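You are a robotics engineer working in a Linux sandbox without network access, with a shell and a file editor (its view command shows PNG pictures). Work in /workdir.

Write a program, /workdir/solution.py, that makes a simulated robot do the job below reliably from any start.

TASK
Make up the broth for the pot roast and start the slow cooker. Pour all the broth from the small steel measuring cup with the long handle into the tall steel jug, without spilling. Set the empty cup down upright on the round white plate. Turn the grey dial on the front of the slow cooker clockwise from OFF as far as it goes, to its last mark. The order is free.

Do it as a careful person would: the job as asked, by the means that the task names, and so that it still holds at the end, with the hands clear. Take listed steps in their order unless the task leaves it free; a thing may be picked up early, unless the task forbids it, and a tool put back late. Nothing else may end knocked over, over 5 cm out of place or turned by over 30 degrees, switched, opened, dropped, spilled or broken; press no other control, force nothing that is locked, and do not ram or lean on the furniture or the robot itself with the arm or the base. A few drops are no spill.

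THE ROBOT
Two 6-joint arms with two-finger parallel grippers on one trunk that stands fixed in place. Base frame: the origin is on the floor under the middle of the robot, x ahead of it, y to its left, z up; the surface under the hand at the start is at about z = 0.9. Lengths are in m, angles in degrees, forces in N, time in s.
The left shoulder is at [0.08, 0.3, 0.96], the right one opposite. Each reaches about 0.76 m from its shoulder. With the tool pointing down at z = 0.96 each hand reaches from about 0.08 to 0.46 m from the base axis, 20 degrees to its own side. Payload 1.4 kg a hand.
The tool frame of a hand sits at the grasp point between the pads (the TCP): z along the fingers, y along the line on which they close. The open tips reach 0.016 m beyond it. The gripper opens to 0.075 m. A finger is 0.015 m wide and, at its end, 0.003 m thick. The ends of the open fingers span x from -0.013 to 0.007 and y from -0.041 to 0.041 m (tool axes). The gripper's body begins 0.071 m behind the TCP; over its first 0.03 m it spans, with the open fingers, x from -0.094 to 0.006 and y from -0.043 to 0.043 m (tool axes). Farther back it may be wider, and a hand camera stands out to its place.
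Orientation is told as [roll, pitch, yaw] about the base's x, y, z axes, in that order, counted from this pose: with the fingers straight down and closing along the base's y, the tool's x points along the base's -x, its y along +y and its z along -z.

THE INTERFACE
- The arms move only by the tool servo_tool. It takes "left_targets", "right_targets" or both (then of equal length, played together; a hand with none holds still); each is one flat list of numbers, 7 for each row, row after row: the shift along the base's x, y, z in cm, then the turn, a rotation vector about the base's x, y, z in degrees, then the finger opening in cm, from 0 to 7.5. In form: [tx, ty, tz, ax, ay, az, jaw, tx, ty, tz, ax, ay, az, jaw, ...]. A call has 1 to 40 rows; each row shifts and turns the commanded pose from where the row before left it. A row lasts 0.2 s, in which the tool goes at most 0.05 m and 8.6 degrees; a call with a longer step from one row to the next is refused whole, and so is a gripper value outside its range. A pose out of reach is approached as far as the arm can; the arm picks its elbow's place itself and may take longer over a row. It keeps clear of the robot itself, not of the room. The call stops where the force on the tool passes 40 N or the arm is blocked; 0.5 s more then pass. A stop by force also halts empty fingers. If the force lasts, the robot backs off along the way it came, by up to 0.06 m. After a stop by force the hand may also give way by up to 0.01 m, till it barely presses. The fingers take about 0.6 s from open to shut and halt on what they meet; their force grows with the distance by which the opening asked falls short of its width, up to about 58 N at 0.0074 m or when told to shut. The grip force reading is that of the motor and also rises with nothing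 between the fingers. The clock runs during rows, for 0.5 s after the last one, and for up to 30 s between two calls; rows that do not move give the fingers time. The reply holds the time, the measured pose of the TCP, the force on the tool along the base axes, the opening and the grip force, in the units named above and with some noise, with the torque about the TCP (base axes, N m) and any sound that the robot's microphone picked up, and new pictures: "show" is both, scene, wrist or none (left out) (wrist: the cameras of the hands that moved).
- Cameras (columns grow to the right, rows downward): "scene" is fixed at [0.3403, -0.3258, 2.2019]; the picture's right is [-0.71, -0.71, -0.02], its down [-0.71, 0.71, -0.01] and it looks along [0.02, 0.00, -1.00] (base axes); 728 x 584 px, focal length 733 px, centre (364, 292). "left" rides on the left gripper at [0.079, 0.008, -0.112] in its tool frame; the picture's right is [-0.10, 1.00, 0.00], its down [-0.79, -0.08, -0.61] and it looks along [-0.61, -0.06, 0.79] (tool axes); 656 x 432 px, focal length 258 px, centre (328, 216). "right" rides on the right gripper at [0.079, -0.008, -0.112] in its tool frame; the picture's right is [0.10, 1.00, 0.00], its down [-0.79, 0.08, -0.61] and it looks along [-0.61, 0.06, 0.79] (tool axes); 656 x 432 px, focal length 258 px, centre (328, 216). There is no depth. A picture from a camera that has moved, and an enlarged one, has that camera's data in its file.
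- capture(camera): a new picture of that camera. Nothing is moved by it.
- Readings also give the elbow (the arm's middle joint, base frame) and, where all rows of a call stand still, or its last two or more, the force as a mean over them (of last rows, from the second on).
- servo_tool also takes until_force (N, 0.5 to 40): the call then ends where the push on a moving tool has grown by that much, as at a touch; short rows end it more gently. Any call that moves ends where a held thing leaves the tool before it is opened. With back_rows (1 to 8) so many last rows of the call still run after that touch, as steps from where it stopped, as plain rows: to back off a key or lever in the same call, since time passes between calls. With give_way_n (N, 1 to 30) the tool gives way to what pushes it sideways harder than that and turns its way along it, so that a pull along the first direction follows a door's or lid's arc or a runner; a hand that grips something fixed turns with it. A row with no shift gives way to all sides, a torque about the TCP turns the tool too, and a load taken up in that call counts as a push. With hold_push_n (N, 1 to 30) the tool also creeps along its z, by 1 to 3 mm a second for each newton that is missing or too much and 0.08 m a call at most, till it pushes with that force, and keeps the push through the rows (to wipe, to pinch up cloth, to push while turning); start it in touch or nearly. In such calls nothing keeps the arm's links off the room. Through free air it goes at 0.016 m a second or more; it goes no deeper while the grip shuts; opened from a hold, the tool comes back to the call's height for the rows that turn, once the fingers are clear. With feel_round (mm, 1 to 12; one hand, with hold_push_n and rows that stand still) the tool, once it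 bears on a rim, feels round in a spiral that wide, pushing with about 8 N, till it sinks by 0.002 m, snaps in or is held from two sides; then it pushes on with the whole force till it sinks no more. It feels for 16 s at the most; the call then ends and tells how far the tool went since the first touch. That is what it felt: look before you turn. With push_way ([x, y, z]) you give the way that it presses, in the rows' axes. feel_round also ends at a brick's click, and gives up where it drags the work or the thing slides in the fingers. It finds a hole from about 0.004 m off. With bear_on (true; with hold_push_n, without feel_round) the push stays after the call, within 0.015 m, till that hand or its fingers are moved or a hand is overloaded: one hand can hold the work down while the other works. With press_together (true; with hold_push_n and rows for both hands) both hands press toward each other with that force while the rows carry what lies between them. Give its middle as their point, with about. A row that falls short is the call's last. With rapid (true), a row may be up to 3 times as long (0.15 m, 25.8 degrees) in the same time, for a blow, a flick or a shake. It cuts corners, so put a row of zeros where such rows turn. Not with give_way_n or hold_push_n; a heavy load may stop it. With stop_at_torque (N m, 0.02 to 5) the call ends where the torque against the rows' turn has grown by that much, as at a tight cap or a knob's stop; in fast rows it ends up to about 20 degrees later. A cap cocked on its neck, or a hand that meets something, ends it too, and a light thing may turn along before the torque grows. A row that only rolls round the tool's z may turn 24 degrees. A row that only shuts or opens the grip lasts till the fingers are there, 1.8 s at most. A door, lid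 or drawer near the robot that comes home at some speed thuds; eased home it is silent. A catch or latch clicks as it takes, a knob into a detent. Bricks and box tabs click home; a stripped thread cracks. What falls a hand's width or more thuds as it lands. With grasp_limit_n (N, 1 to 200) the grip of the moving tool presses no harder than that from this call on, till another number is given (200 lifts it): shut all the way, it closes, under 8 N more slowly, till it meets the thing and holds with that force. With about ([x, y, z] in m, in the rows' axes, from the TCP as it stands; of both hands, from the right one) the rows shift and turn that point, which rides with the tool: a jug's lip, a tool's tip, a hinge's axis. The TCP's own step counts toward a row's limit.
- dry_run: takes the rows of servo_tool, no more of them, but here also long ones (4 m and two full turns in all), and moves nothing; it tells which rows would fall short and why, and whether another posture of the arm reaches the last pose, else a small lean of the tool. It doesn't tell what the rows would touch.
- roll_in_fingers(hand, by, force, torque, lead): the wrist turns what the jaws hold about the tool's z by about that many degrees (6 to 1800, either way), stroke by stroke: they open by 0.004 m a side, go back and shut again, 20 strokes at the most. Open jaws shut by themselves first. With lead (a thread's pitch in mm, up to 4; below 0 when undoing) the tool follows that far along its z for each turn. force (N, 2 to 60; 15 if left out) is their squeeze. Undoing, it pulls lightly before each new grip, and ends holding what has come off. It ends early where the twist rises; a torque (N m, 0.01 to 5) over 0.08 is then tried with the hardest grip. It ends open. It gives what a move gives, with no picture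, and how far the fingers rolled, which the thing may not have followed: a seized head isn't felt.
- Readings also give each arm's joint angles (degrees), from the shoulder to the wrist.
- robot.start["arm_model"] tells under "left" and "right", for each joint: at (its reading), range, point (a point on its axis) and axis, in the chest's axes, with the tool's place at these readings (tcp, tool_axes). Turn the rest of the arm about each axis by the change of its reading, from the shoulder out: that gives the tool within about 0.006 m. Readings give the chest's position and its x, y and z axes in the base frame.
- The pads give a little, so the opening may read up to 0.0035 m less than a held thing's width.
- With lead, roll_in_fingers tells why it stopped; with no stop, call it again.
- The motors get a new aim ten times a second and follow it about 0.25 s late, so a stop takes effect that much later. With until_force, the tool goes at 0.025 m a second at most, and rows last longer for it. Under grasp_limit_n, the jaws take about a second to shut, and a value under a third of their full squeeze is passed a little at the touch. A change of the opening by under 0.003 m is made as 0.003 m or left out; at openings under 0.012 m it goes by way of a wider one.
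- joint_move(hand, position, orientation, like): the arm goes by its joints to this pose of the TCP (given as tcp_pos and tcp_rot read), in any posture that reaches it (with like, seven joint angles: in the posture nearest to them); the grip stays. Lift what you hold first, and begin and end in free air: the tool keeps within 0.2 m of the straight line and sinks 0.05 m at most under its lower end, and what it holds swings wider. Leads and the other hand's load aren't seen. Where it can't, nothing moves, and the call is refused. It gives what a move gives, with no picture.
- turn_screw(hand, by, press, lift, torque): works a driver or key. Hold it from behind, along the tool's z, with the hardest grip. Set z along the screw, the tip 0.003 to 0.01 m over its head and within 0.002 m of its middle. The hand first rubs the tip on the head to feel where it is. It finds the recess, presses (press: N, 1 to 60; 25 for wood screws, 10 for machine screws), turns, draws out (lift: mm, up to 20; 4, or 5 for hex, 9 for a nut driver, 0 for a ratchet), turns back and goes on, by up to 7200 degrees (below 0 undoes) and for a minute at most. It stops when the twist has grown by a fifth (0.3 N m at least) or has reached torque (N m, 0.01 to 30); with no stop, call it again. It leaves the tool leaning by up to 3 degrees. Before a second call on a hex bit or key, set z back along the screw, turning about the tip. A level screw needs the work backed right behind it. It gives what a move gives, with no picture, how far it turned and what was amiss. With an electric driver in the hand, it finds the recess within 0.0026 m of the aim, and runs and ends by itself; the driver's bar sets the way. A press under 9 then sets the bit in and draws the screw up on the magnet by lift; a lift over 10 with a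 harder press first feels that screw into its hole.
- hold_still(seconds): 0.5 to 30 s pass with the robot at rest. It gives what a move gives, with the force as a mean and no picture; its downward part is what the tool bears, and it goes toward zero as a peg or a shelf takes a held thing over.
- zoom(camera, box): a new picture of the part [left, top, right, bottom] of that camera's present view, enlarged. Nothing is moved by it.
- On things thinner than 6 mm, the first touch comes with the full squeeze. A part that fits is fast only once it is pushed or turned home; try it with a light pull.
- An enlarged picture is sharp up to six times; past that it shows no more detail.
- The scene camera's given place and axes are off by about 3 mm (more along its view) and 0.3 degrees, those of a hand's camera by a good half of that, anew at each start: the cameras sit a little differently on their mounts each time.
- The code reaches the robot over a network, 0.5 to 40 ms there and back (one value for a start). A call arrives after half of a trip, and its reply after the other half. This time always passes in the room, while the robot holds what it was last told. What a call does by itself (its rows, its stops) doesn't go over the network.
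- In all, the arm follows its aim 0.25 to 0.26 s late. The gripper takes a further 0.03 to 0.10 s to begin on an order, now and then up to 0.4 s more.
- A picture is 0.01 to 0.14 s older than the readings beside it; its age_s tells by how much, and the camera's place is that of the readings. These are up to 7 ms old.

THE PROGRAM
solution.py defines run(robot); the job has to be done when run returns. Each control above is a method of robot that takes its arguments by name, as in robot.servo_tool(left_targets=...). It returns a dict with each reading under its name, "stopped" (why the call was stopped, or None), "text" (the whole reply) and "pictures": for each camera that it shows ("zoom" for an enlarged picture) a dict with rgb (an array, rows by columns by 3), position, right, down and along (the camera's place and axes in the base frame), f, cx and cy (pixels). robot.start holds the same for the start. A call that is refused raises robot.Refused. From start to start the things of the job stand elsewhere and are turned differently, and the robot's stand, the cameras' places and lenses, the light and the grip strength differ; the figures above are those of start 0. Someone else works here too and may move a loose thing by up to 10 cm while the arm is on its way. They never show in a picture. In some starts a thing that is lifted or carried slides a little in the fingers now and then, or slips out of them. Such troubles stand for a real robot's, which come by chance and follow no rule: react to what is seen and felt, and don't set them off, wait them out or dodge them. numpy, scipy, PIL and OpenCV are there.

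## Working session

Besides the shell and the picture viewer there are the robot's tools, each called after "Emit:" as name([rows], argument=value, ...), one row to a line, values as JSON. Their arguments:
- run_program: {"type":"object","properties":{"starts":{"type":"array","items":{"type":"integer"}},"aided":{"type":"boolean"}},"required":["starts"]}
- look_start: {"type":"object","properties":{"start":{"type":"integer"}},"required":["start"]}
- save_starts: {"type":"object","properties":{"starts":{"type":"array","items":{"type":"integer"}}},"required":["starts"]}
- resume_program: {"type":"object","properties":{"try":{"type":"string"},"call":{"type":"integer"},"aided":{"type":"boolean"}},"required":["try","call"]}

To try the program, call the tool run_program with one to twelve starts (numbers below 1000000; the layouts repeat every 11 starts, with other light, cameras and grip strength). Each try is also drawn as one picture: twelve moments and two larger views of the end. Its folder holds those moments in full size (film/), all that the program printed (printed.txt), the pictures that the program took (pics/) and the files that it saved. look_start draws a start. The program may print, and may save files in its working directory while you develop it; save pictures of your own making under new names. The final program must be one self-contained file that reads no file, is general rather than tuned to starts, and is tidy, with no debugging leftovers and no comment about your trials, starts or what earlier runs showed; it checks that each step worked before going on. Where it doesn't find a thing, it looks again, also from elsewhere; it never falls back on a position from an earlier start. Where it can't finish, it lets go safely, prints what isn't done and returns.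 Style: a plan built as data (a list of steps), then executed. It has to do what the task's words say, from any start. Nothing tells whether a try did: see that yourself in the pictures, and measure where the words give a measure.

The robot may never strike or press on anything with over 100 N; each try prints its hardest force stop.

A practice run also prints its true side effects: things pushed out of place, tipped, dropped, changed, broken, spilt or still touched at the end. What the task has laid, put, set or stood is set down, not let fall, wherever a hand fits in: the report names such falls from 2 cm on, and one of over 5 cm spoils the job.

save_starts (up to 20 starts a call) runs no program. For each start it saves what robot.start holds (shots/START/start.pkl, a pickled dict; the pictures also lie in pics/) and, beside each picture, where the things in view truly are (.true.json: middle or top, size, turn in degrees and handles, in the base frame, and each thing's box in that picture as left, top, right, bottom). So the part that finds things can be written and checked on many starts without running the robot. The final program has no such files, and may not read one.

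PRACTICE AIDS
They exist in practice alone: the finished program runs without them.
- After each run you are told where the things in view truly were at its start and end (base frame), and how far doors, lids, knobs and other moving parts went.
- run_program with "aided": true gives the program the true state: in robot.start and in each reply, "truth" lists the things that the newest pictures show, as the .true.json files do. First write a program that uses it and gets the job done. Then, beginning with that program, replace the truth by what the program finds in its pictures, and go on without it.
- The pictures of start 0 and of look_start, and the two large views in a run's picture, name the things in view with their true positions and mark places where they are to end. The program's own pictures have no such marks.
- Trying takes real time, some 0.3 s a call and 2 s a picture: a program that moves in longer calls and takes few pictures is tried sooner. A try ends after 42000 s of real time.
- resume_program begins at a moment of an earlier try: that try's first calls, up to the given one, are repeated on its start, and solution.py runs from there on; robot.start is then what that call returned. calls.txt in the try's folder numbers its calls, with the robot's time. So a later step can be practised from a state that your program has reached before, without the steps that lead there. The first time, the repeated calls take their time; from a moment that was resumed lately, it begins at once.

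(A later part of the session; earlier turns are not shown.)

Emit:
run_program(starts=[2001,2002,2003,2004,2005,2006,2007,2008,2009,2010,2011,2012], aided=false)

```text
start 2001: the program ran to its end; ended at 240 s after 142 calls; force stops 0; side effects: none; picture: runs/040_start2001/film.png
truly, at the start (base frame, m): measuring cup middle [0.691, -0.033, 0.926], turned -85.0 degrees; steel jug middle [0.603, -0.23, 0.964], turned -74.0 degrees; side plate middle [0.585, 0.201, 0.91], turned -88.0 degrees; heat dial middle [0.786, -0.255, 0.972], turned to -60.0 degrees (shut -60.0, open 60.0); top drawer unit drawer middle [0.712, 0.312, 0.779], slid to 0.0 (shut 0.0, open 0.475); second drawer unit drawer middle [0.712, 0.312, 0.635], slid to 0.0 (shut 0.0, open 0.475); red potato middle [0.813, 0.301, 0.939], turned -45.0 degrees; left pantry cupboard door middle [0.514, -0.151, 0.511], turned to 0.0 degrees (shut 0.0, open 108.0); right pantry cupboard door middle [0.514, -0.449, 0.511], turned to 0.0 degrees (shut 0.0, open 108.0)
truly, at the end (base frame, m): measuring cup middle [0.596, 0.159, 0.932], turned -74.0 degrees; steel jug middle [0.597, -0.229, 0.964], turned -71.0 degrees; side plate middle [0.585, 0.201, 0.91], turned -88.0 degrees; heat dial middle [0.786, -0.255, 0.972], turned to 60.0 degrees (shut -60.0, open 60.0)
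truly, parts that move: heat dial turns from -60 (shut) to 60 (open) degrees: -60 at the start, -60 to 60 on the way, 60 at the end; top drawer unit drawer slides from 0 (shut) to 475 (open) mm: 0 at the start, 0 to 0 on the way, 0 at the end; second drawer unit drawer slides from 0 (shut) to 475 (open) mm: 0 at the start, 0 to 0 on the way, 0 at the end; left pantry cupboard door turns from 0 (shut) to 108 (open) degrees: 0 at the start, 0 to 0 on the way, 0 at the end; right pantry cupboard door turns from 0 (shut) to 108 (open) degrees: 0 at the start, 0 to 0 on the way, 0 at the end; timer key slides from 0 (shut) to 2 (open) mm: -0 at the start, -0 to -0 on the way, -0 at the end; clear key slides from 0 (shut) to 2 (open) mm: -0 at the start, -0 to -0 on the way, -0 at the end; dial turns from 0 (shut) to 355 (open) degrees: 0 at the start, 0 to 0 on the way, 0 at the end

start 2002: the program ran to its end; ended at 219 s after 144 calls; force stops 0; side effects: none; picture: runs/040_start2002/film.png
truly, at the start (base frame, m): measuring cup middle [0.458, -0.442, 0.926], turned -95.0 degrees; steel jug middle [0.316, -0.654, 0.964], turned 159.0 degrees; side plate middle [0.6, -0.249, 0.91], turned 45.0 degrees; heat dial middle [0.375, -0.736, 0.972], turned to -60.0 degrees (shut -60.0, open 60.0); timer key middle [0.337, -0.788, 0.963], slid to -0.0 (shut 0.0, open 0.002); onion piece middle [0.405, -0.824, 1.066], turned -51.0 degrees; onion piece middle [0.461, -0.775, 1.065], turned 153.0 degrees; onion piece middle [0.407, -0.857, 1.066], turned -173.0 degrees; onion piece middle [0.502, -0.764, 1.065], turned -54.0 degrees; onion piece middle [0.494, -0.774, 1.065], turned -46.0 degrees; onion piece middle [0.509, -0.796, 1.067], turned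 -88.0 degrees
truly, at the end (base frame, m): measuring cup middle [0.581, -0.28, 0.932], turned -118.0 degrees; steel jug middle [0.308, -0.658, 0.964], turned 164.0 degrees; side plate middle [0.6, -0.248, 0.91], turned 46.0 degrees; heat dial middle [0.375, -0.736, 0.972], turned to 60.0 degrees (shut -60.0, open 60.0); clear key middle [0.309, -0.815, 0.963], slid to -0.0 (shut 0.0, open 0.002)
truly, parts that move: heat dial turns from -60 (shut) to 60 (open) degrees: -60 at the start, -60 to 60 on the way, 60 at the end; timer key slides from 0 (shut) to 2 (open) mm: -0 at the start, -0 to -0 on the way, -0 at the end; clear key slides from 0 (shut) to 2 (open) mm: -0 at the start, -0 to -0 on the way, -0 at the end; dial turns from 0 (shut) to 355 (open) degrees: 0 at the start, 0 to 0 on the way, 0 at the end; top drawer unit drawer slides from 0 (shut) to 475 (open) mm: 0 at the start, 0 to 0 on the way, 0 at the end; second drawer unit drawer slides from 0 (shut) to 475 (open) mm: 0 at the start, 0 to 0 on the way, 0 at the end; crockery cupboard drawer slides from 0 (shut) to 475 (open) mm: 0 at the start, 0 to 0 on the way, 0 at the end

start 2003: the program ran to its end; ended at 172 s after 114 calls; force stops 0; side effects: none; picture: runs/040_start2003/film.png
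truly, at the start (base frame, m): measuring cup middle [0.45, -0.119, 0.926], turned 163.0 degrees; steel jug middle [0.466, -0.283, 0.964], turned 83.0 degrees; side plate middle [0.542, 0.141, 0.91], turned 78.0 degrees; heat dial middle [0.686, -0.405, 0.972], turned to -60.0 degrees (shut -60.0, open 60.0); top drawer unit drawer middle [0.612, 0.162, 0.779], slid to 0.0 (shut 0.0, open 0.475); left pantry cupboard door middle [0.414, -0.301, 0.511], turned to 0.0 degrees (shut 0.0, open 108.0); second drawer unit drawer middle [0.612, 0.162, 0.635], slid to 0.0 (shut 0.0, open 0.475)
truly, at the end (base frame, m): measuring cup middle [0.501, 0.129, 0.932], turned -158.0 degrees; steel jug middle [0.467, -0.28, 0.964], turned 83.0 degrees; side plate middle [0.542, 0.141, 0.91], turned 78.0 degrees; heat dial middle [0.686, -0.405, 0.972], turned to 60.0 degrees (shut -60.0, open 60.0)
truly, parts that move: heat dial turns from -60 (shut) to 60 (open) degrees: -60 at the start, -60 to 60 on the way, 60 at the end; top drawer unit drawer slides from 0 (shut) to 475 (open) mm: 0 at the start, 0 to 0 on the way, 0 at the end; left pantry cupboard door turns from 0 (shut) to 108 (open) degrees: 0 at the start, 0 to 0 on the way, 0 at the end; second drawer unit drawer slides from 0 (shut) to 475 (open) mm: 0 at the start, 0 to 0 on the way, 0 at the end; dial turns from 0 (shut) to 355 (open) degrees: 0 at the start, 0 to 0 on the way, 0 at the end; timer key slides from 0 (shut) to 2 (open) mm: -0 at the start, -0 to -0 on the way, -0 at the end; clear key slides from 0 (shut) to 2 (open) mm: -0 at the start, -0 to -0 on the way, -0 at the end

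start 2004: the program ran to its end; ended at 191 s after 121 calls; force stops 0; side effects: none; picture: runs/040_start2004/film.png
truly, at the start (base frame, m): measuring cup middle [0.471, 0.08, 0.926], turned 174.0 degrees; steel jug middle [0.54, -0.195, 0.964], turned 56.0 degrees; side plate middle [0.46, 0.28, 0.91], turned -90.0 degrees; heat dial middle [0.686, -0.205, 0.972], turned to -60.0 degrees (shut -60.0, open 60.0); top drawer unit drawer middle [0.612, 0.362, 0.779], slid to 0.0 (shut 0.0, open 0.475); bay leaf middle [0.665, 0.135, 0.905], turned -86.0 degrees; red potato middle [0.653, 0.385, 0.939], turned -45.0 degrees; herb dish middle [0.68, 0.135, 0.909], turned -90.0 degrees; clear key middle [0.695, -0.308, 0.963], slid to -0.0 (shut 0.0, open 0.002); right pantry cupboard door middle [0.414, -0.399, 0.511], turned to 0.0 degrees (shut 0.0, open 108.0); timer key middle [0.695, -0.269, 0.963], slid to -0.0 (shut 0.0, open 0.002); bay leaf middle [0.694, 0.135, 0.905], turned -95.0 degrees; second drawer unit drawer middle [0.612, 0.362, 0.635], slid to 0.0 (shut 0.0, open 0.475); kitchen timer middle [0.73, 0.26, 0.917], turned -78.0 degrees; dial middle [0.73, 0.26, 0.948], turned to 0.0 degrees (shut 0.0, open 355.0); left pantry cupboard door middle [0.414, -0.101, 0.511], turned to 0.0 degrees (shut 0.0, open 108.0)
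truly, at the end (base frame, m): measuring cup middle [0.423, 0.262, 0.932], turned -149.0 degrees; steel jug middle [0.542, -0.208, 0.964], turned 59.0 degrees; side plate middle [0.46, 0.28, 0.91], turned -90.0 degrees; heat dial middle [0.686, -0.205, 0.972], turned to 60.0 degrees (shut -60.0, open 60.0)
truly, parts that move: heat dial turns from -60 (shut) to 60 (open) degrees: -60 at the start, -60 to 60 on the way, 60 at the end; top drawer unit drawer slides from 0 (shut) to 475 (open) mm: 0 at the start, 0 to 0 on the way, 0 at the end; clear key slides from 0 (shut) to 2 (open) mm: -0 at the start, -0 to -0 on the way, -0 at the end; right pantry cupboard door turns from 0 (shut) to 108 (open) degrees: 0 at the start, 0 to 0 on the way, 0 at the end; timer key slides from 0 (shut) to 2 (open) mm: -0 at the start, -0 to -0 on the way, -0 at the end; second drawer unit drawer slides from 0 (shut) to 475 (open) mm: 0 at the start, 0 to 0 on the way, 0 at the end; dial turns from 0 (shut) to 355 (open) degrees: 0 at the start, 0 to 0 on the way, 0 at the end; left pantry cupboard door turns from 0 (shut) to 108 (open) degrees: 0 at the start, 0 to 0 on the way, 0 at the end

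start 2005: the program ran to its end; ended at 236 s after 138 calls; force stops 0; side effects: none; picture: runs/040_start2005/film.png
truly, at the start (base frame, m): measuring cup middle [0.649, 0.07, 0.926], turned -92.0 degrees; steel jug middle [0.584, -0.146, 0.964], turned -113.0 degrees; side plate middle [0.587, 0.34, 0.91], turned -178.0 degrees; heat dial middle [0.786, -0.205, 0.972], turned to -60.0 degrees (shut -60.0, open 60.0); top drawer unit drawer middle [0.712, 0.362, 0.779], slid to 0.0 (shut 0.0, open 0.475); right pantry cupboard door middle [0.514, -0.399, 0.511], turned to 0.0 degrees (shut 0.0, open 108.0); second drawer unit drawer middle [0.712, 0.362, 0.635], slid to 0.0 (shut 0.0, open 0.475); red potato middle [0.813, 0.347, 0.939], turned -45.0 degrees; left pantry cupboard door middle [0.514, -0.101, 0.511], turned to 0.0 degrees (shut 0.0, open 108.0)
truly, at the end (base frame, m): measuring cup middle [0.563, 0.301, 0.932], turned -119.0 degrees; steel jug middle [0.586, -0.151, 0.964], turned -108.0 degrees; side plate middle [0.587, 0.34, 0.91], turned -178.0 degrees; heat dial middle [0.786, -0.205, 0.972], turned to 60.0 degrees (shut -60.0, open 60.0)
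truly, parts that move: heat dial turns from -60 (shut) to 60 (open) degrees: -60 at the start, -60 to 60 on the way, 60 at the end; top drawer unit drawer slides from 0 (shut) to 475 (open) mm: 0 at the start, 0 to 0 on the way, 0 at the end; right pantry cupboard door turns from 0 (shut) to 108 (open) degrees: 0 at the start, 0 to 0 on the way, 0 at the end; second drawer unit drawer slides from 0 (shut) to 475 (open) mm: 0 at the start, 0 to 0 on the way, 0 at the end; left pantry cupboard door turns from 0 (shut) to 108 (open) degrees: 0 at the start, 0 to 0 on the way, 0 at the end; timer key slides from 0 (shut) to 2 (open) mm: -0 at the start, -0 to -0 on the way, -0 at the end; clear key slides from 0 (shut) to 2 (open) mm: -0 at the start, -0 to -0 on the way, -0 at the end; dial turns from 0 (shut) to 355 (open) degrees: 0 at the start, 0 to 0 on the way, 0 at the end

start 2006: the program ran to its end; ended at 280 s after 159 calls; force stops 0; side effects: none; picture: runs/040_start2006/film.png
truly, at the start (base frame, m): measuring cup middle [0.649, 0.073, 0.926], turned 86.0 degrees; steel jug middle [0.675, -0.16, 0.964], turned 89.0 degrees; side plate middle [0.61, 0.282, 0.91], turned 85.0 degrees; heat dial middle [0.786, -0.255, 0.972], turned to -60.0 degrees (shut -60.0, open 60.0); top drawer unit drawer middle [0.712, 0.312, 0.779], slid to 0.0 (shut 0.0, open 0.475); second drawer unit drawer middle [0.712, 0.312, 0.635], slid to 0.0 (shut 0.0, open 0.475); left pantry cupboard door middle [0.514, -0.151, 0.511], turned to 0.0 degrees (shut 0.0, open 108.0); right pantry cupboard door middle [0.514, -0.449, 0.511], turned to 0.0 degrees (shut 0.0, open 108.0)
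truly, at the end (base frame, m): measuring cup middle [0.576, 0.262, 0.932], turned -144.0 degrees; steel jug middle [0.67, -0.154, 0.964], turned 80.0 degrees; side plate middle [0.61, 0.282, 0.91], turned 85.0 degrees; heat dial middle [0.786, -0.255, 0.972], turned to 60.0 degrees (shut -60.0, open 60.0)
truly, parts that move: heat dial turns from -60 (shut) to 60 (open) degrees: -60 at the start, -60 to 60 on the way, 60 at the end; top drawer unit drawer slides from 0 (shut) to 475 (open) mm: 0 at the start, 0 to 0 on the way, 0 at the end; second drawer unit drawer slides from 0 (shut) to 475 (open) mm: 0 at the start, 0 to 0 on the way, 0 at the end; left pantry cupboard door turns from 0 (shut) to 108 (open) degrees: 0 at the start, 0 to 0 on the way, 0 at the end; right pantry cupboard door turns from 0 (shut) to 108 (open) degrees: 0 at the start, 0 to 0 on the way, 0 at the end; dial turns from 0 (shut) to 355 (open) degrees: 0 at the start, 0 to 0 on the way, 0 at the end; timer key slides from 0 (shut) to 2 (open) mm: -0 at the start, -0 to -0 on the way, -0 at the end; clear key slides from 0 (shut) to 2 (open) mm: -0 at the start, -0 to -0 on the way, -0 at the end
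Trying to turn the dial to its last mark: the right arm was stopped: stopped in row 29 (right hand): the held thing left the tool; the commanded pose is now the measured one.

start 2007: the program ran to its end; ended at 280 s after 159 calls; force stops 0; side effects: none; picture: runs/040_start2007/film.png
truly, at the start (base frame, m): measuring cup middle [0.603, -0.009, 0.926], turned 5.0 degrees; steel jug middle [0.631, -0.182, 0.964], turned -44.0 degrees; side plate middle [0.598, 0.278, 0.91], turned 30.0 degrees; heat dial middle [0.786, -0.255, 0.972], turned to -60.0 degrees (shut -60.0, open 60.0); top drawer unit drawer middle [0.712, 0.312, 0.779], slid to 0.0 (shut 0.0, open 0.475); second drawer unit drawer middle [0.712, 0.312, 0.635], slid to 0.0 (shut 0.0, open 0.475); red potato middle [0.813, 0.287, 0.939], turned -45.0 degrees; right pantry cupboard door middle [0.514, -0.449, 0.511], turned to 0.0 degrees (shut 0.0, open 108.0); left pantry cupboard door middle [0.514, -0.151, 0.511], turned to 0.0 degrees (shut 0.0, open 108.0)
truly, at the end (base frame, m): measuring cup middle [0.555, 0.257, 0.932], turned -154.0 degrees; steel jug middle [0.626, -0.181, 0.964], turned -42.0 degrees; side plate middle [0.598, 0.278, 0.91], turned 30.0 degrees; heat dial middle [0.786, -0.255, 0.972], turned to 60.0 degrees (shut -60.0, open 60.0)
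truly, parts that move: heat dial turns from -60 (shut) to 60 (open) degrees: -60 at the start, -60 to 60 on the way, 60 at the end; top drawer unit drawer slides from 0 (shut) to 475 (open) mm: 0 at the start, 0 to 0 on the way, 0 at the end; second drawer unit drawer slides from 0 (shut) to 475 (open) mm: 0 at the start, 0 to 0 on the way, 0 at the end; right pantry cupboard door turns from 0 (shut) to 108 (open) degrees: 0 at the start, 0 to 0 on the way, 0 at the end; left pantry cupboard door turns from 0 (shut) to 108 (open) degrees: 0 at the start, 0 to 0 on the way, 0 at the end; timer key slides from 0 (shut) to 2 (open) mm: -0 at the start, -0 to -0 on the way, -0 at the end; clear key slides from 0 (shut) to 2 (open) mm: -0 at the start, -0 to -0 on the way, -0 at the end; dial turns from 0 (shut) to 355 (open) degrees: 0 at the start, 0 to 0 on the way, 0 at the end

start 2008: the program ran to its end; ended at 193 s after 122 calls; force stops 0; side effects: none; picture: runs/040_start2008/film.png
truly, at the start (base frame, m): measuring cup middle [0.517, 0.063, 0.926], turned 175.0 degrees; steel jug middle [0.48, -0.133, 0.964], turned 52.0 degrees; side plate middle [0.461, 0.28, 0.91], turned -90.0 degrees; heat dial middle [0.686, -0.205, 0.972], turned to -60.0 degrees (shut -60.0, open 60.0); top drawer unit drawer middle [0.612, 0.362, 0.779], slid to 0.0 (shut 0.0, open 0.475); red potato middle [0.654, 0.385, 0.939], turned -45.0 degrees; bay leaf middle [0.666, 0.135, 0.905], turned -86.0 degrees; right pantry cupboard door middle [0.414, -0.399, 0.511], turned to 0.0 degrees (shut 0.0, open 108.0); second drawer unit drawer middle [0.612, 0.362, 0.635], slid to 0.0 (shut 0.0, open 0.475); red potato middle [0.669, 0.482, 0.939],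 turned -61.0 degrees; herb dish middle [0.681, 0.135, 0.909], turned -90.0 degrees; bay leaf middle [0.695, 0.135, 0.905], turned -95.0 degrees; kitchen timer middle [0.731, 0.26, 0.917], turned -78.0 degrees; dial middle [0.731, 0.26, 0.948], turned to 0.0 degrees (shut 0.0, open 355.0); left pantry cupboard door middle [0.414, -0.101, 0.511], turned to 0.0 degrees (shut 0.0, open 108.0); red potato middle [0.729, 0.39, 0.941], turned 16.0 degrees
truly, at the end (base frame, m): measuring cup middle [0.424, 0.257, 0.932], turned -143.0 degrees; steel jug middle [0.481, -0.122, 0.964], turned 46.0 degrees; side plate middle [0.461, 0.28, 0.91], turned -90.0 degrees; heat dial middle [0.686, -0.205, 0.972], turned to 60.0 degrees (shut -60.0, open 60.0)
truly, parts that move: heat dial turns from -60 (shut) to 60 (open) degrees: -60 at the start, -60 to 60 on the way, 60 at the end; top drawer unit drawer slides from 0 (shut) to 475 (open) mm: 0 at the start, 0 to 0 on the way, 0 at the end; right pantry cupboard door turns from 0 (shut) to 108 (open) degrees: 0 at the start, 0 to 0 on the way, 0 at the end; second drawer unit drawer slides from 0 (shut) to 475 (open) mm: 0 at the start, 0 to 0 on the way, 0 at the end; dial turns from 0 (shut) to 355 (open) degrees: 0 at the start, 0 to 0 on the way, 0 at the end; left pantry cupboard door turns from 0 (shut) to 108 (open) degrees: 0 at the start, 0 to 0 on the way, 0 at the end; timer key slides from 0 (shut) to 2 (open) mm: -0 at the start, -0 to -0 on the way, -0 at the end; clear key slides from 0 (shut) to 2 (open) mm: -0 at the start, -0 to -0 on the way, -0 at the end

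start 2009: the program ran to its end; ended at 255 s after 142 calls; force stops 0; side effects: none; picture: runs/040_start2009/film.png
truly, at the start (base frame, m): measuring cup middle [0.605, 0.074, 0.926], turned -3.0 degrees; steel jug middle [0.659, -0.257, 0.964], turned 39.0 degrees; side plate middle [0.594, 0.272, 0.91], turned -170.0 degrees; heat dial middle [0.786, -0.205, 0.972], turned to -60.0 degrees (shut -60.0, open 60.0); top drawer unit drawer middle [0.712, 0.362, 0.779], slid to 0.0 (shut 0.0, open 0.475); right pantry cupboard door middle [0.514, -0.399, 0.511], turned to 0.0 degrees (shut 0.0, open 108.0); second drawer unit drawer middle [0.712, 0.362, 0.635], slid to 0.0 (shut 0.0, open 0.475); red potato middle [0.813, 0.339, 0.939], turned -45.0 degrees; left pantry cupboard door middle [0.514, -0.101, 0.511], turned to 0.0 degrees (shut 0.0, open 108.0)
truly, at the end (base frame, m): measuring cup middle [0.576, 0.231, 0.932], turned -115.0 degrees; steel jug middle [0.656, -0.261, 0.964], turned 43.0 degrees; side plate middle [0.594, 0.272, 0.91], turned -170.0 degrees; heat dial middle [0.786, -0.205, 0.972], turned to 60.0 degrees (shut -60.0, open 60.0)
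truly, parts that move: heat dial turns from -60 (shut) to 60 (open) degrees: -60 at the start, -60 to 60 on the way, 60 at the end; top drawer unit drawer slides from 0 (shut) to 475 (open) mm: 0 at the start, 0 to 0 on the way, 0 at the end; right pantry cupboard door turns from 0 (shut) to 108 (open) degrees: 0 at the start, 0 to 0 on the way, 0 at the end; second drawer unit drawer slides from 0 (shut) to 475 (open) mm: 0 at the start, 0 to 0 on the way, 0 at the end; left pantry cupboard door turns from 0 (shut) to 108 (open) degrees: 0 at the start, 0 to 0 on the way, 0 at the end; dial turns from 0 (shut) to 355 (open) degrees: 0 at the start, 0 to 0 on the way, 0 at the end; timer key slides from 0 (shut) to 2 (open) mm: -0 at the start, -0 to -0 on the way, -0 at the end; clear key slides from 0 (shut) to 2 (open) mm: -0 at the start, -0 to -0 on the way, -0 at the end

start 2010: the program ran to its end; ended at 192 s after 121 calls; force stops 0; side effects: none; picture: runs/040_start2010/film.png
truly, at the start (base frame, m): measuring cup middle [0.657, 0.046, 0.926], turned 107.0 degrees; steel jug middle [0.601, -0.156, 0.964], turned 125.0 degrees; side plate middle [0.562, 0.352, 0.91], turned 170.0 degrees; heat dial middle [0.786, -0.205, 0.972], turned to -60.0 degrees (shut -60.0, open 60.0); top drawer unit drawer middle [0.712, 0.362, 0.779], slid to 0.0 (shut 0.0, open 0.475); right pantry cupboard door middle [0.514, -0.399, 0.511], turned to 0.0 degrees (shut 0.0, open 108.0); second drawer unit drawer middle [0.712, 0.362, 0.635], slid to 0.0 (shut 0.0, open 0.475); left pantry cupboard door middle [0.514, -0.101, 0.511], turned to 0.0 degrees (shut 0.0, open 108.0)
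truly, at the end (base frame, m): measuring cup middle [0.54, 0.391, 0.932], turned 126.0 degrees; steel jug middle [0.602, -0.161, 0.964], turned 126.0 degrees; side plate middle [0.562, 0.352, 0.91], turned 170.0 degrees; heat dial middle [0.786, -0.205, 0.972], turned to 60.0 degrees (shut -60.0, open 60.0)
truly, parts that move: heat dial turns from -60 (shut) to 60 (open) degrees: -60 at the start, -60 to 60 on the way, 60 at the end; top drawer unit drawer slides from 0 (shut) to 475 (open) mm: 0 at the start, 0 to 0 on the way, 0 at the end; right pantry cupboard door turns from 0 (shut) to 108 (open) degrees: 0 at the start, 0 to 0 on the way, 0 at the end; second drawer unit drawer slides from 0 (shut) to 475 (open) mm: 0 at the start, 0 to 0 on the way, 0 at the end; left pantry cupboard door turns from 0 (shut) to 108 (open) degrees: 0 at the start, 0 to 0 on the way, 0 at the end; dial turns from 0 (shut) to 355 (open) degrees: 0 at the start, 0 to 0 on the way, 0 at the end; timer key slides from 0 (shut) to 2 (open) mm: -0 at the start, -0 to -0 on the way, -0 at the end; clear key slides from 0 (shut) to 2 (open) mm: -0 at the start, -0 to -0 on the way, -0 at the end

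start 2011: the program ran to its end; ended at 192 s after 121 calls; force stops 0; side effects: none; picture: runs/040_start2011/film.png
truly, at the start (base frame, m): measuring cup middle [0.574, -0.009, 0.926], turned -151.0 degrees; steel jug middle [0.649, -0.313, 0.964], turned 167.0 degrees; side plate middle [0.553, 0.18, 0.91], turned -90.0 degrees; heat dial middle [0.786, -0.305, 0.972], turned to -60.0 degrees (shut -60.0, open 60.0); top drawer unit drawer middle [0.712, 0.262, 0.779], slid to 0.0 (shut 0.0, open 0.475); red potato middle [0.746, 0.285, 0.939], turned -45.0 degrees; red potato middle [0.761, 0.382, 0.939], turned -61.0 degrees; second drawer unit drawer middle [0.712, 0.262, 0.635], slid to 0.0 (shut 0.0, open 0.475); left pantry cupboard door middle [0.514, -0.201, 0.511], turned to 0.0 degrees (shut 0.0, open 108.0); timer key middle [0.795, -0.369, 0.963], slid to -0.0 (shut 0.0, open 0.002); garlic bulb middle [0.743, 0.535, 0.948], turned -90.0 degrees; clear key middle [0.795, -0.408, 0.963], slid to -0.0 (shut 0.0, open 0.002); wooden board middle [0.808, 0.415, 0.911], turned -87.0 degrees; red potato middle [0.821, 0.29, 0.941], turned 16.0 degrees; red potato middle [0.824, 0.371, 0.936], turned -72.0 degrees; right pantry cupboard door middle [0.514, -0.499, 0.511], turned to 0.0 degrees (shut 0.0, open 108.0)
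truly, at the end (base frame, m): measuring cup middle [0.519, 0.167, 0.932], turned -154.0 degrees; steel jug middle [0.661, -0.319, 0.964], turned 172.0 degrees; side plate middle [0.553, 0.18, 0.91], turned -90.0 degrees; heat dial middle [0.786, -0.305, 0.972], turned to 60.0 degrees (shut -60.0, open 60.0)
truly, parts that move: heat dial turns from -60 (shut) to 60 (open) degrees: -60 at the start, -60 to 60 on the way, 60 at the end; top drawer unit drawer slides from 0 (shut) to 475 (open) mm: 0 at the start, 0 to 0 on the way, 0 at the end; second drawer unit drawer slides from 0 (shut) to 475 (open) mm: 0 at the start, 0 to 0 on the way, 0 at the end; left pantry cupboard door turns from 0 (shut) to 108 (open) degrees: 0 at the start, 0 to 0 on the way, 0 at the end; timer key slides from 0 (shut) to 2 (open) mm: -0 at the start, -0 to -0 on the way, -0 at the end; clear key slides from 0 (shut) to 2 (open) mm: -0 at the start, -0 to -0 on the way, -0 at the end; right pantry cupboard door turns from 0 (shut) to 108 (open) degrees: 0 at the start, 0 to 0 on the way, 0 at the end; dial turns from 0 (shut) to 355 (open) degrees: 0 at the start, 0 to 0 on the way, 0 at the end

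start 2012: the program ran to its end; ended at 232 s after 138 calls; force stops 0; side effects: none; picture: runs/040_start2012/film.png
truly, at the start (base frame, m): measuring cup middle [0.691, -0.033, 0.926], turned -85.0 degrees; steel jug middle [0.603, -0.23, 0.964], turned -74.0 degrees; side plate middle [0.585, 0.201, 0.91], turned -88.0 degrees; heat dial middle [0.786, -0.255, 0.972], turned to -60.0 degrees (shut -60.0, open 60.0); top drawer unit drawer middle [0.712, 0.312, 0.779], slid to 0.0 (shut 0.0, open 0.475); second drawer unit drawer middle [0.712, 0.312, 0.635], slid to 0.0 (shut 0.0, open 0.475); left pantry cupboard door middle [0.514, -0.151, 0.511], turned to 0.0 degrees (shut 0.0, open 108.0); right pantry cupboard door middle [0.514, -0.449, 0.511], turned to 0.0 degrees (shut 0.0, open 108.0)
truly, at the end (base frame, m): measuring cup middle [0.585, 0.158, 0.932], turned -87.0 degrees; steel jug middle [0.608, -0.237, 0.964], turned -64.0 degrees; side plate middle [0.585, 0.201, 0.91], turned -88.0 degrees; heat dial middle [0.786, -0.255, 0.972], turned to 60.0 degrees (shut -60.0, open 60.0)
truly, parts that move: heat dial turns from -60 (shut) to 60 (open) degrees: -60 at the start, -60 to 60 on the way, 60 at the end; top drawer unit drawer slides from 0 (shut) to 475 (open) mm: 0 at the start, 0 to 0 on the way, 0 at the end; second drawer unit drawer slides from 0 (shut) to 475 (open) mm: 0 at the start, 0 to 0 on the way, 0 at the end; left pantry cupboard door turns from 0 (shut) to 108 (open) degrees: 0 at the start, 0 to 0 on the way, 0 at the end; right pantry cupboard door turns from 0 (shut) to 108 (open) degrees: 0 at the start, 0 to 0 on the way, 0 at the end; timer key slides from 0 (shut) to 2 (open)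 mm: -0 at the start, -0 to -0 on the way, -0 at the end; clear key slides from 0 (shut) to 2 (open) mm: -0 at the start, -0 to -0 on the way, -0 at the end; dial turns from 0 (shut) to 355 (open) degrees: 0 at the start, 0 to 0 on the way, 0 at the end
```

```bash
cd /workdir && md5sum solution.py dev/final_long_grip.py && ls runs | tail -15 && ls runs/040_start2001 runs/040_start2001/pics | head -80
```

```text
d843c091a7e66c62ea106625c23c5936  solution.py
d843c091a7e66c62ea106625c23c5936  dev/final_long_grip.py
039_start169
039_start170
039_start171
040_start2001
040_start2002
040_start2003
040_start2004
040_start2005
040_start2006
040_start2007
040_start2008
040_start2009
040_start2010
040_start2011
040_start2012
runs/040_start2001:
calls.txt
film
film.png
pics
printed.txt
solution.py

runs/040_start2001/pics:
000_left.json
000_left.png
000_right.json
000_right.png
000_scene.json
000_scene.png
011_scene.json
011_scene.png
012_zoom.json
012_zoom.png
013_zoom.json
013_zoom.png
014_zoom.json
014_zoom.png
015_zoom.json
015_zoom.png
016_zoom.json
016_zoom.png
017_zoom.json
017_zoom.png
018_zoom.json
018_zoom.png
021_zoom.json
021_zoom.png
022_zoom.json
022_zoom.png
023_zoom.json
023_zoom.png
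024_right.json
024_right.png
040_zoom.json
040_zoom.png
041_zoom.json
041_zoom.png
044_zoom.json
044_zoom.png
045_zoom.json
045_zoom.png
046_zoom.json
046_zoom.png
047_right.json
047_right.png
053_zoom.json
053_zoom.png
069_zoom.json
069_zoom.png
076_zoom.json
076_zoom.png
077_zoom.json
077_zoom.png
085_zoom.json
085_zoom.png
098_zoom.json
098_zoom.png
099_zoom.json
099_zoom.png
100_zoom.json
100_zoom.png
102_zoom.json
102_zoom.png
103_zoom.json
103_zoom.png
104_zoom.json
104_zoom.png
105_right.json
105_right.png
123_zoom.json
123_zoom.png
126_right.json
126_right.png
127_zoom.json
```

```bash
cd /workdir && python3 -c "
import glob
from PIL import Image, ImageDraw
ims=[]
for d in sorted(glob.glob('runs/040_start*')):
    z=sorted(glob.glob(d+'/pics/*_zoom.png'))[-1]
    im=Image.open(z).convert('RGB')
    w,h=im.size
    s=min(w,h)
    im=im.crop(((w-s)//2,(h-s)//2,(w+s)//2,(h+s)//2)).resize((380,380))
    ImageDraw.Draw(im).text((5,5),d[-4:]+' '+z.split('/')[-1],fill=(255,0,0))
    ims.append(im)
M=Image.new('RGB',(380*4,380*3))
for i,im in enumerate(ims): M.paste(im,((i%4)*380,(i//4)*380))
M.save('m040.png')
"; for d in runs/040_start*; do echo == $d; cmp $d/solution.py solution.py; tail -6 $d/printed.txt; done
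```

```text
== runs/040_start2001
== runs/040_start2002
== runs/040_start2003
== runs/040_start2004
== runs/040_start2005
== runs/040_start2006
Trying to turn the dial to its last mark: the right arm was stopped: stopped in row 29 (right hand): the held thing left the tool; the commanded pose is now the measured one.
== runs/040_start2007
== runs/040_start2008
== runs/040_start2009
== runs/040_start2010
== runs/040_start2011
== runs/040_start2012
```

View /workdir/m040.png

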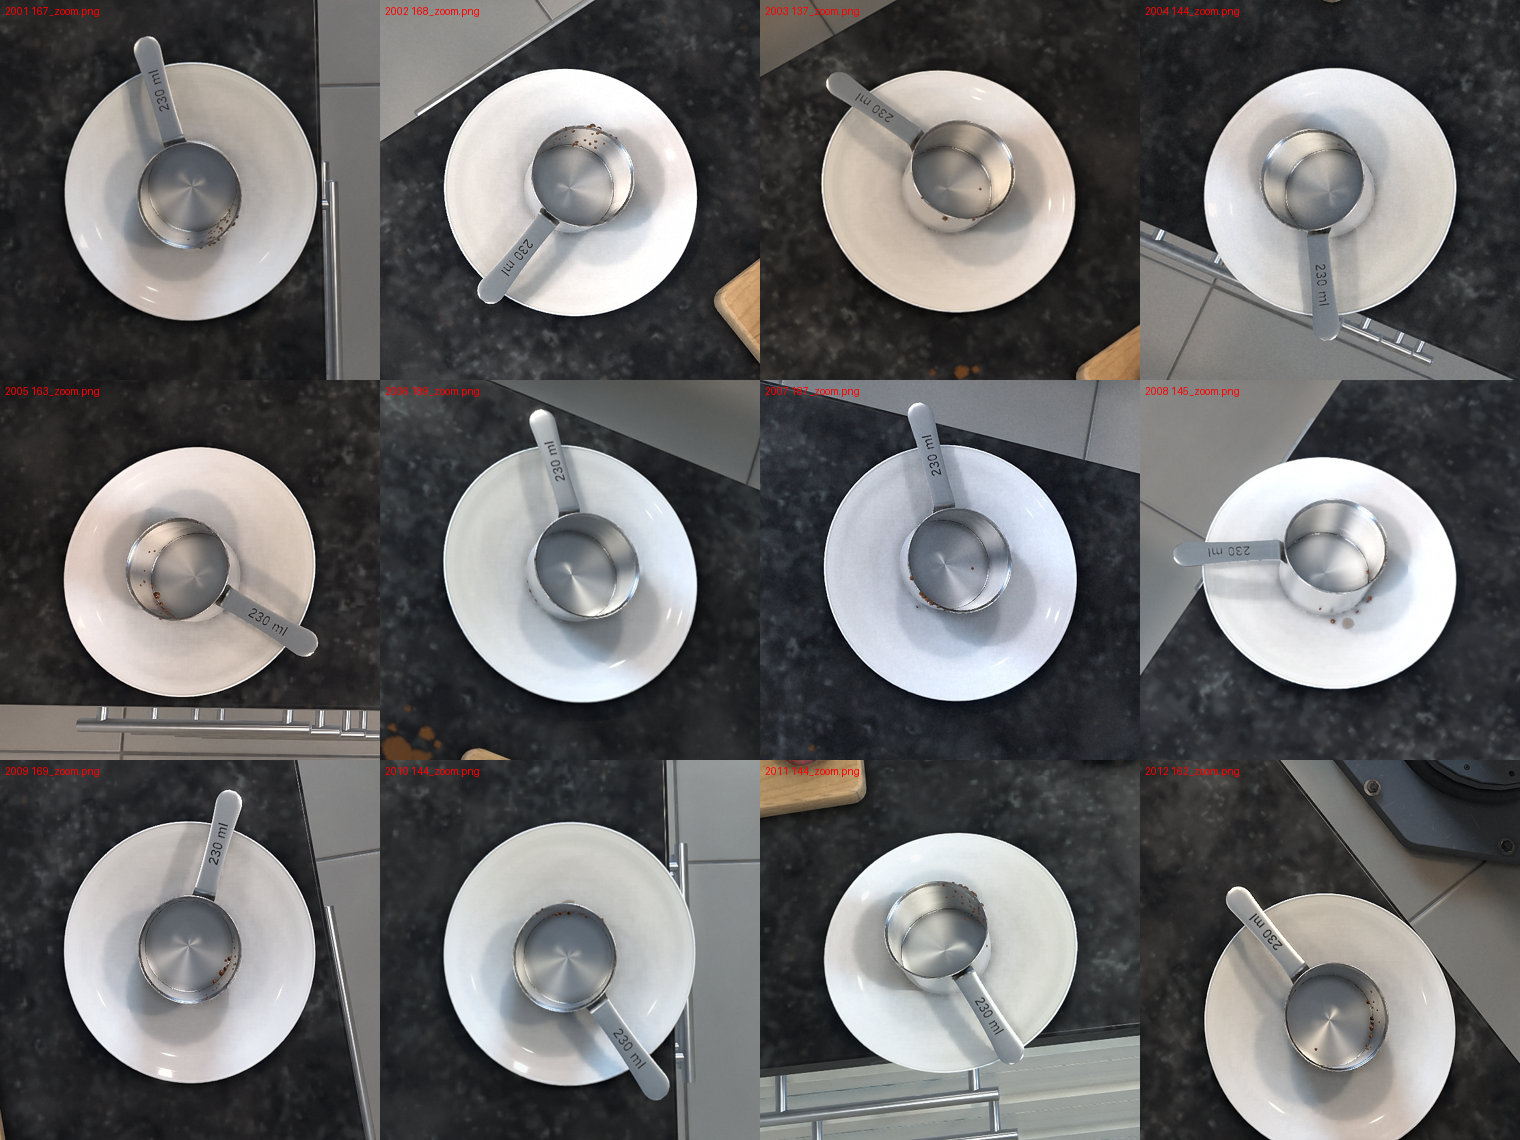

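```bash
cd /workdir && python3 -c "
import glob
from PIL import Image, ImageDraw
M=Image.new('RGB',(728*2,584*3))
for r,s in enumerate(['2003','2006','2007']):
    d='runs/040_start'+s
    a=Image.open(d+'/pics/000_scene.png').convert('RGB')
    z=sorted(glob.glob(d+'/pics/*_zoom.png'))[-1]
    b=Image.open(z).convert('RGB'); b.thumbnail((728,584))
    w,h=a.size
    a=a.crop((w//2-200,h//2-160,w//2+200,h//2+160)).resize((728,584),Image.LANCZOS)
    ImageDraw.Draw(a).text((5,5),s+' start scene',fill=(255,0,0))
    ImageDraw.Draw(b).text((5,5),s+' last zoom',fill=(255,0,0))
    M.paste(a,(0,584*r)); M.paste(b,(728,584*r))
M.save('m040_spots.png')
"
```

```text
(no output)
```

View /workdir/m040_spots.png

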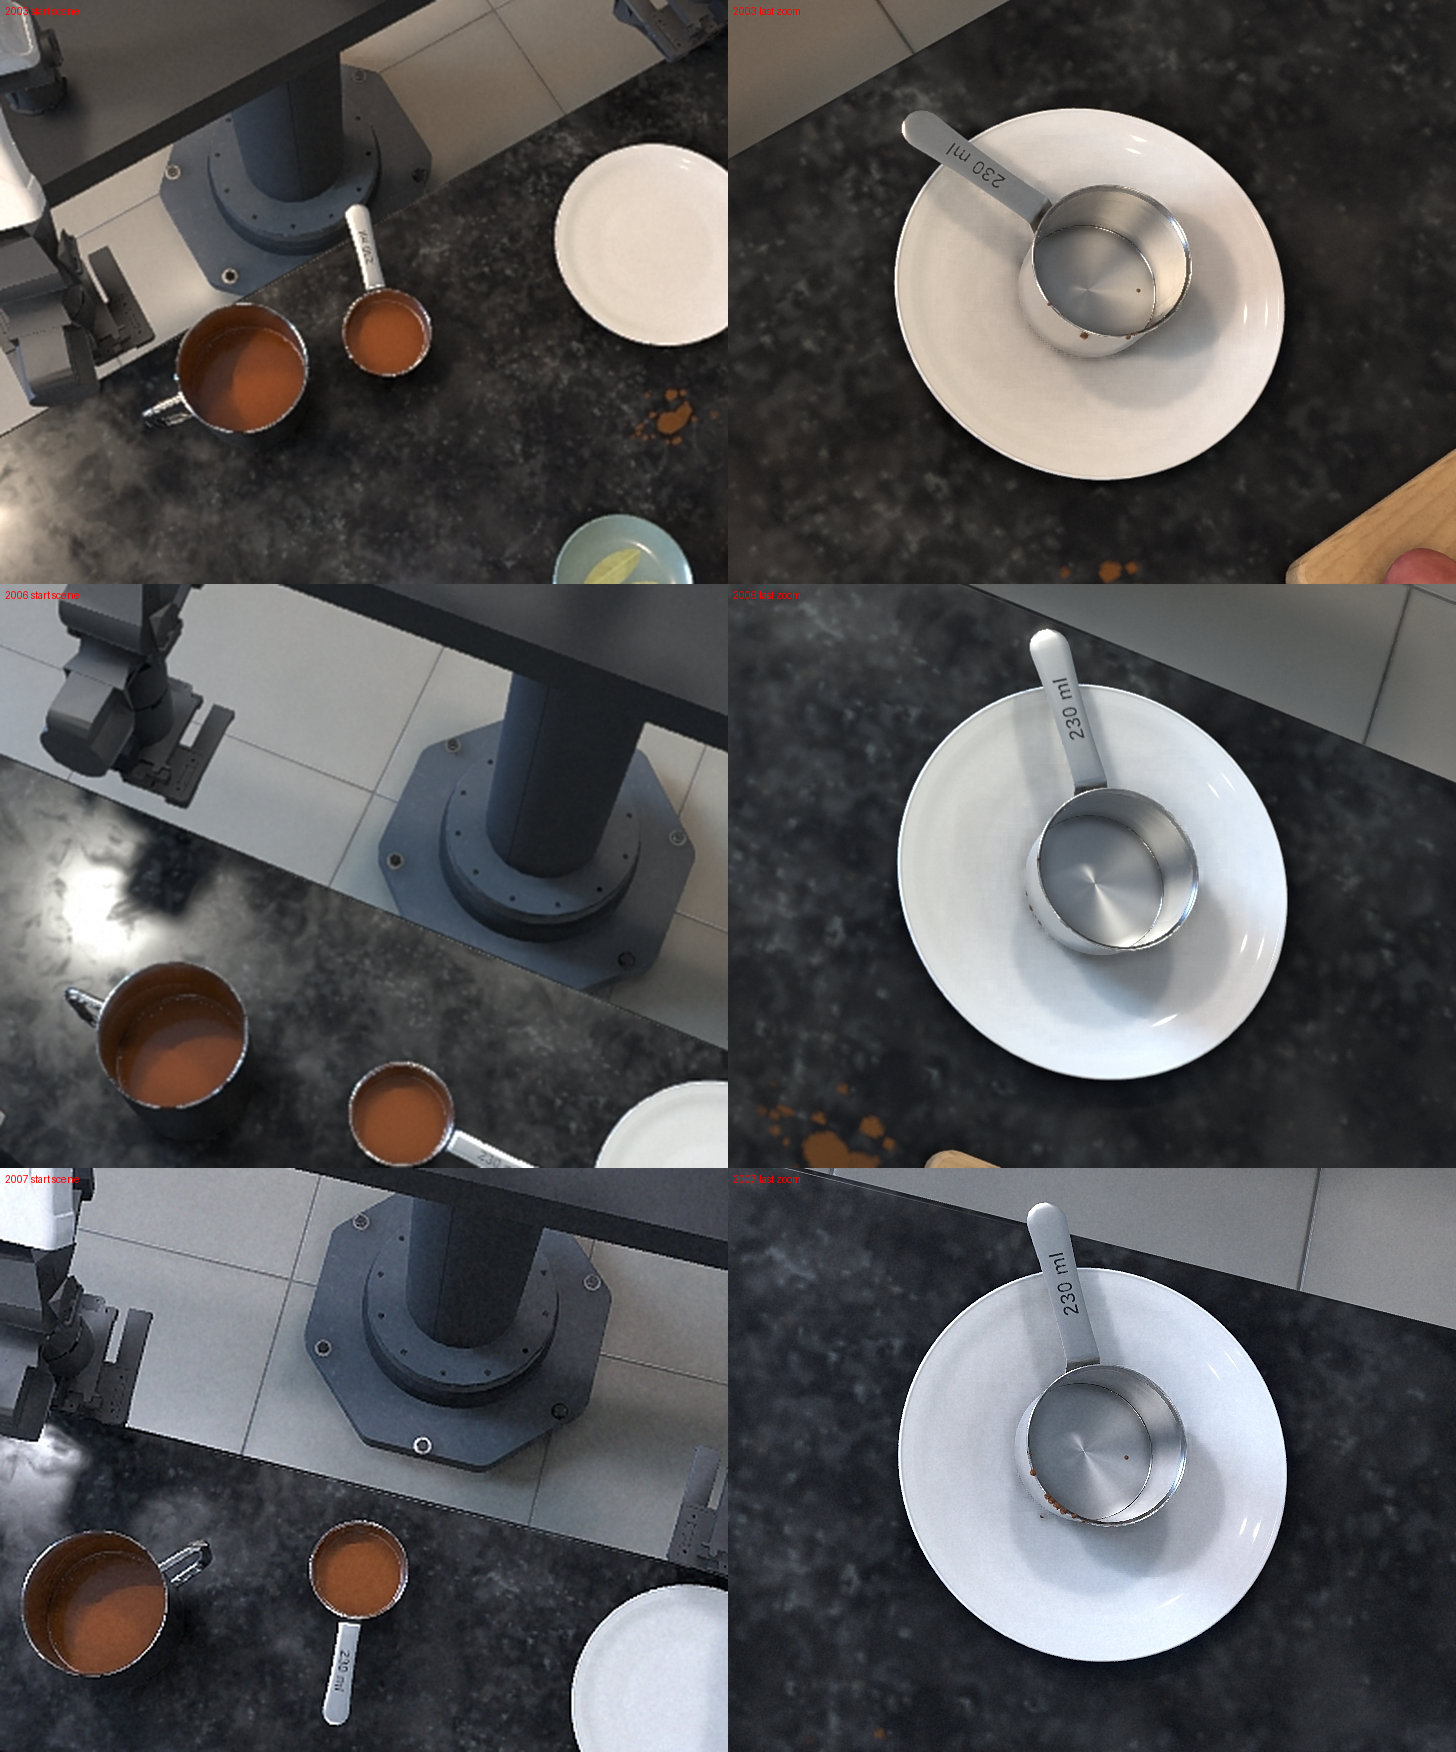

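```bash
cd /workdir && python3 -c "
from PIL import Image, ImageDraw
M=Image.new('RGB',(728*2,584))
for r,s in enumerate(['2006','2007']):
    a=Image.open('runs/040_start'+s+'/pics/000_scene.png').convert('RGB')
    ImageDraw.Draw(a).text((5,5),s+' start scene',fill=(255,0,0))
    M.paste(a,(728*r,0))
M.save('m040_spots2.png')
"; md5sum solution.py; grep -nE "truth|open\(|pickle|\.save\(|imwrite|np\.load" solution.py
```

```text
d843c091a7e66c62ea106625c23c5936  solution.py
```

View /workdir/m040_spots2.png

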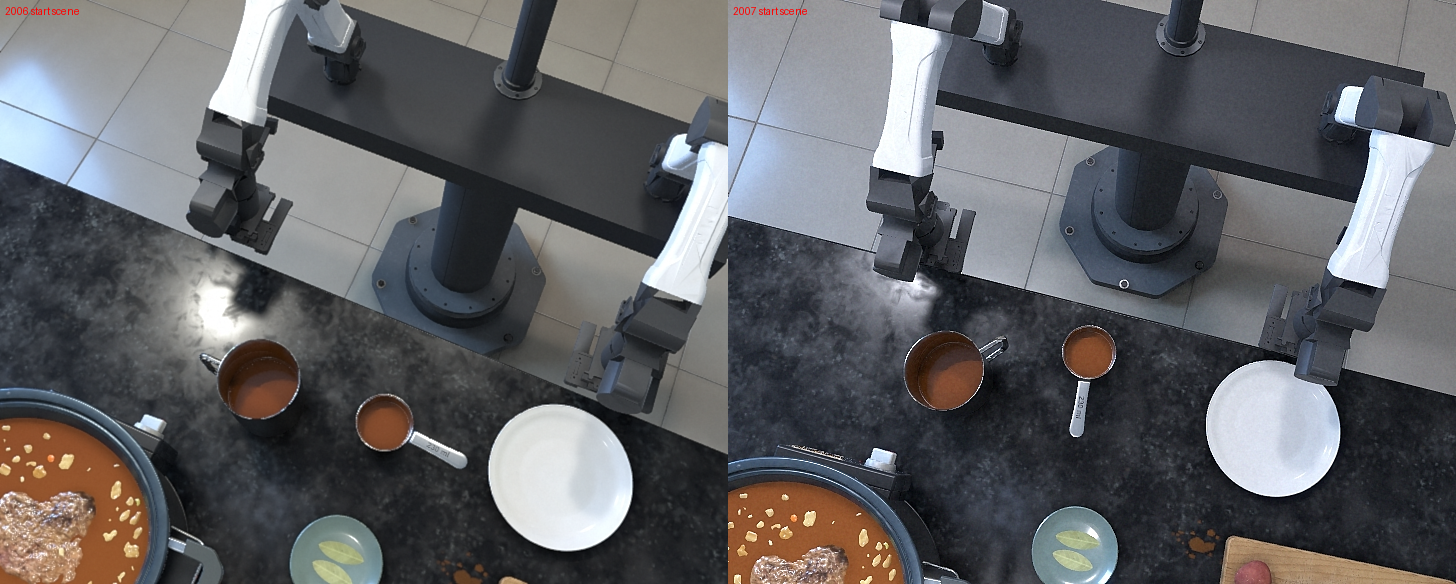

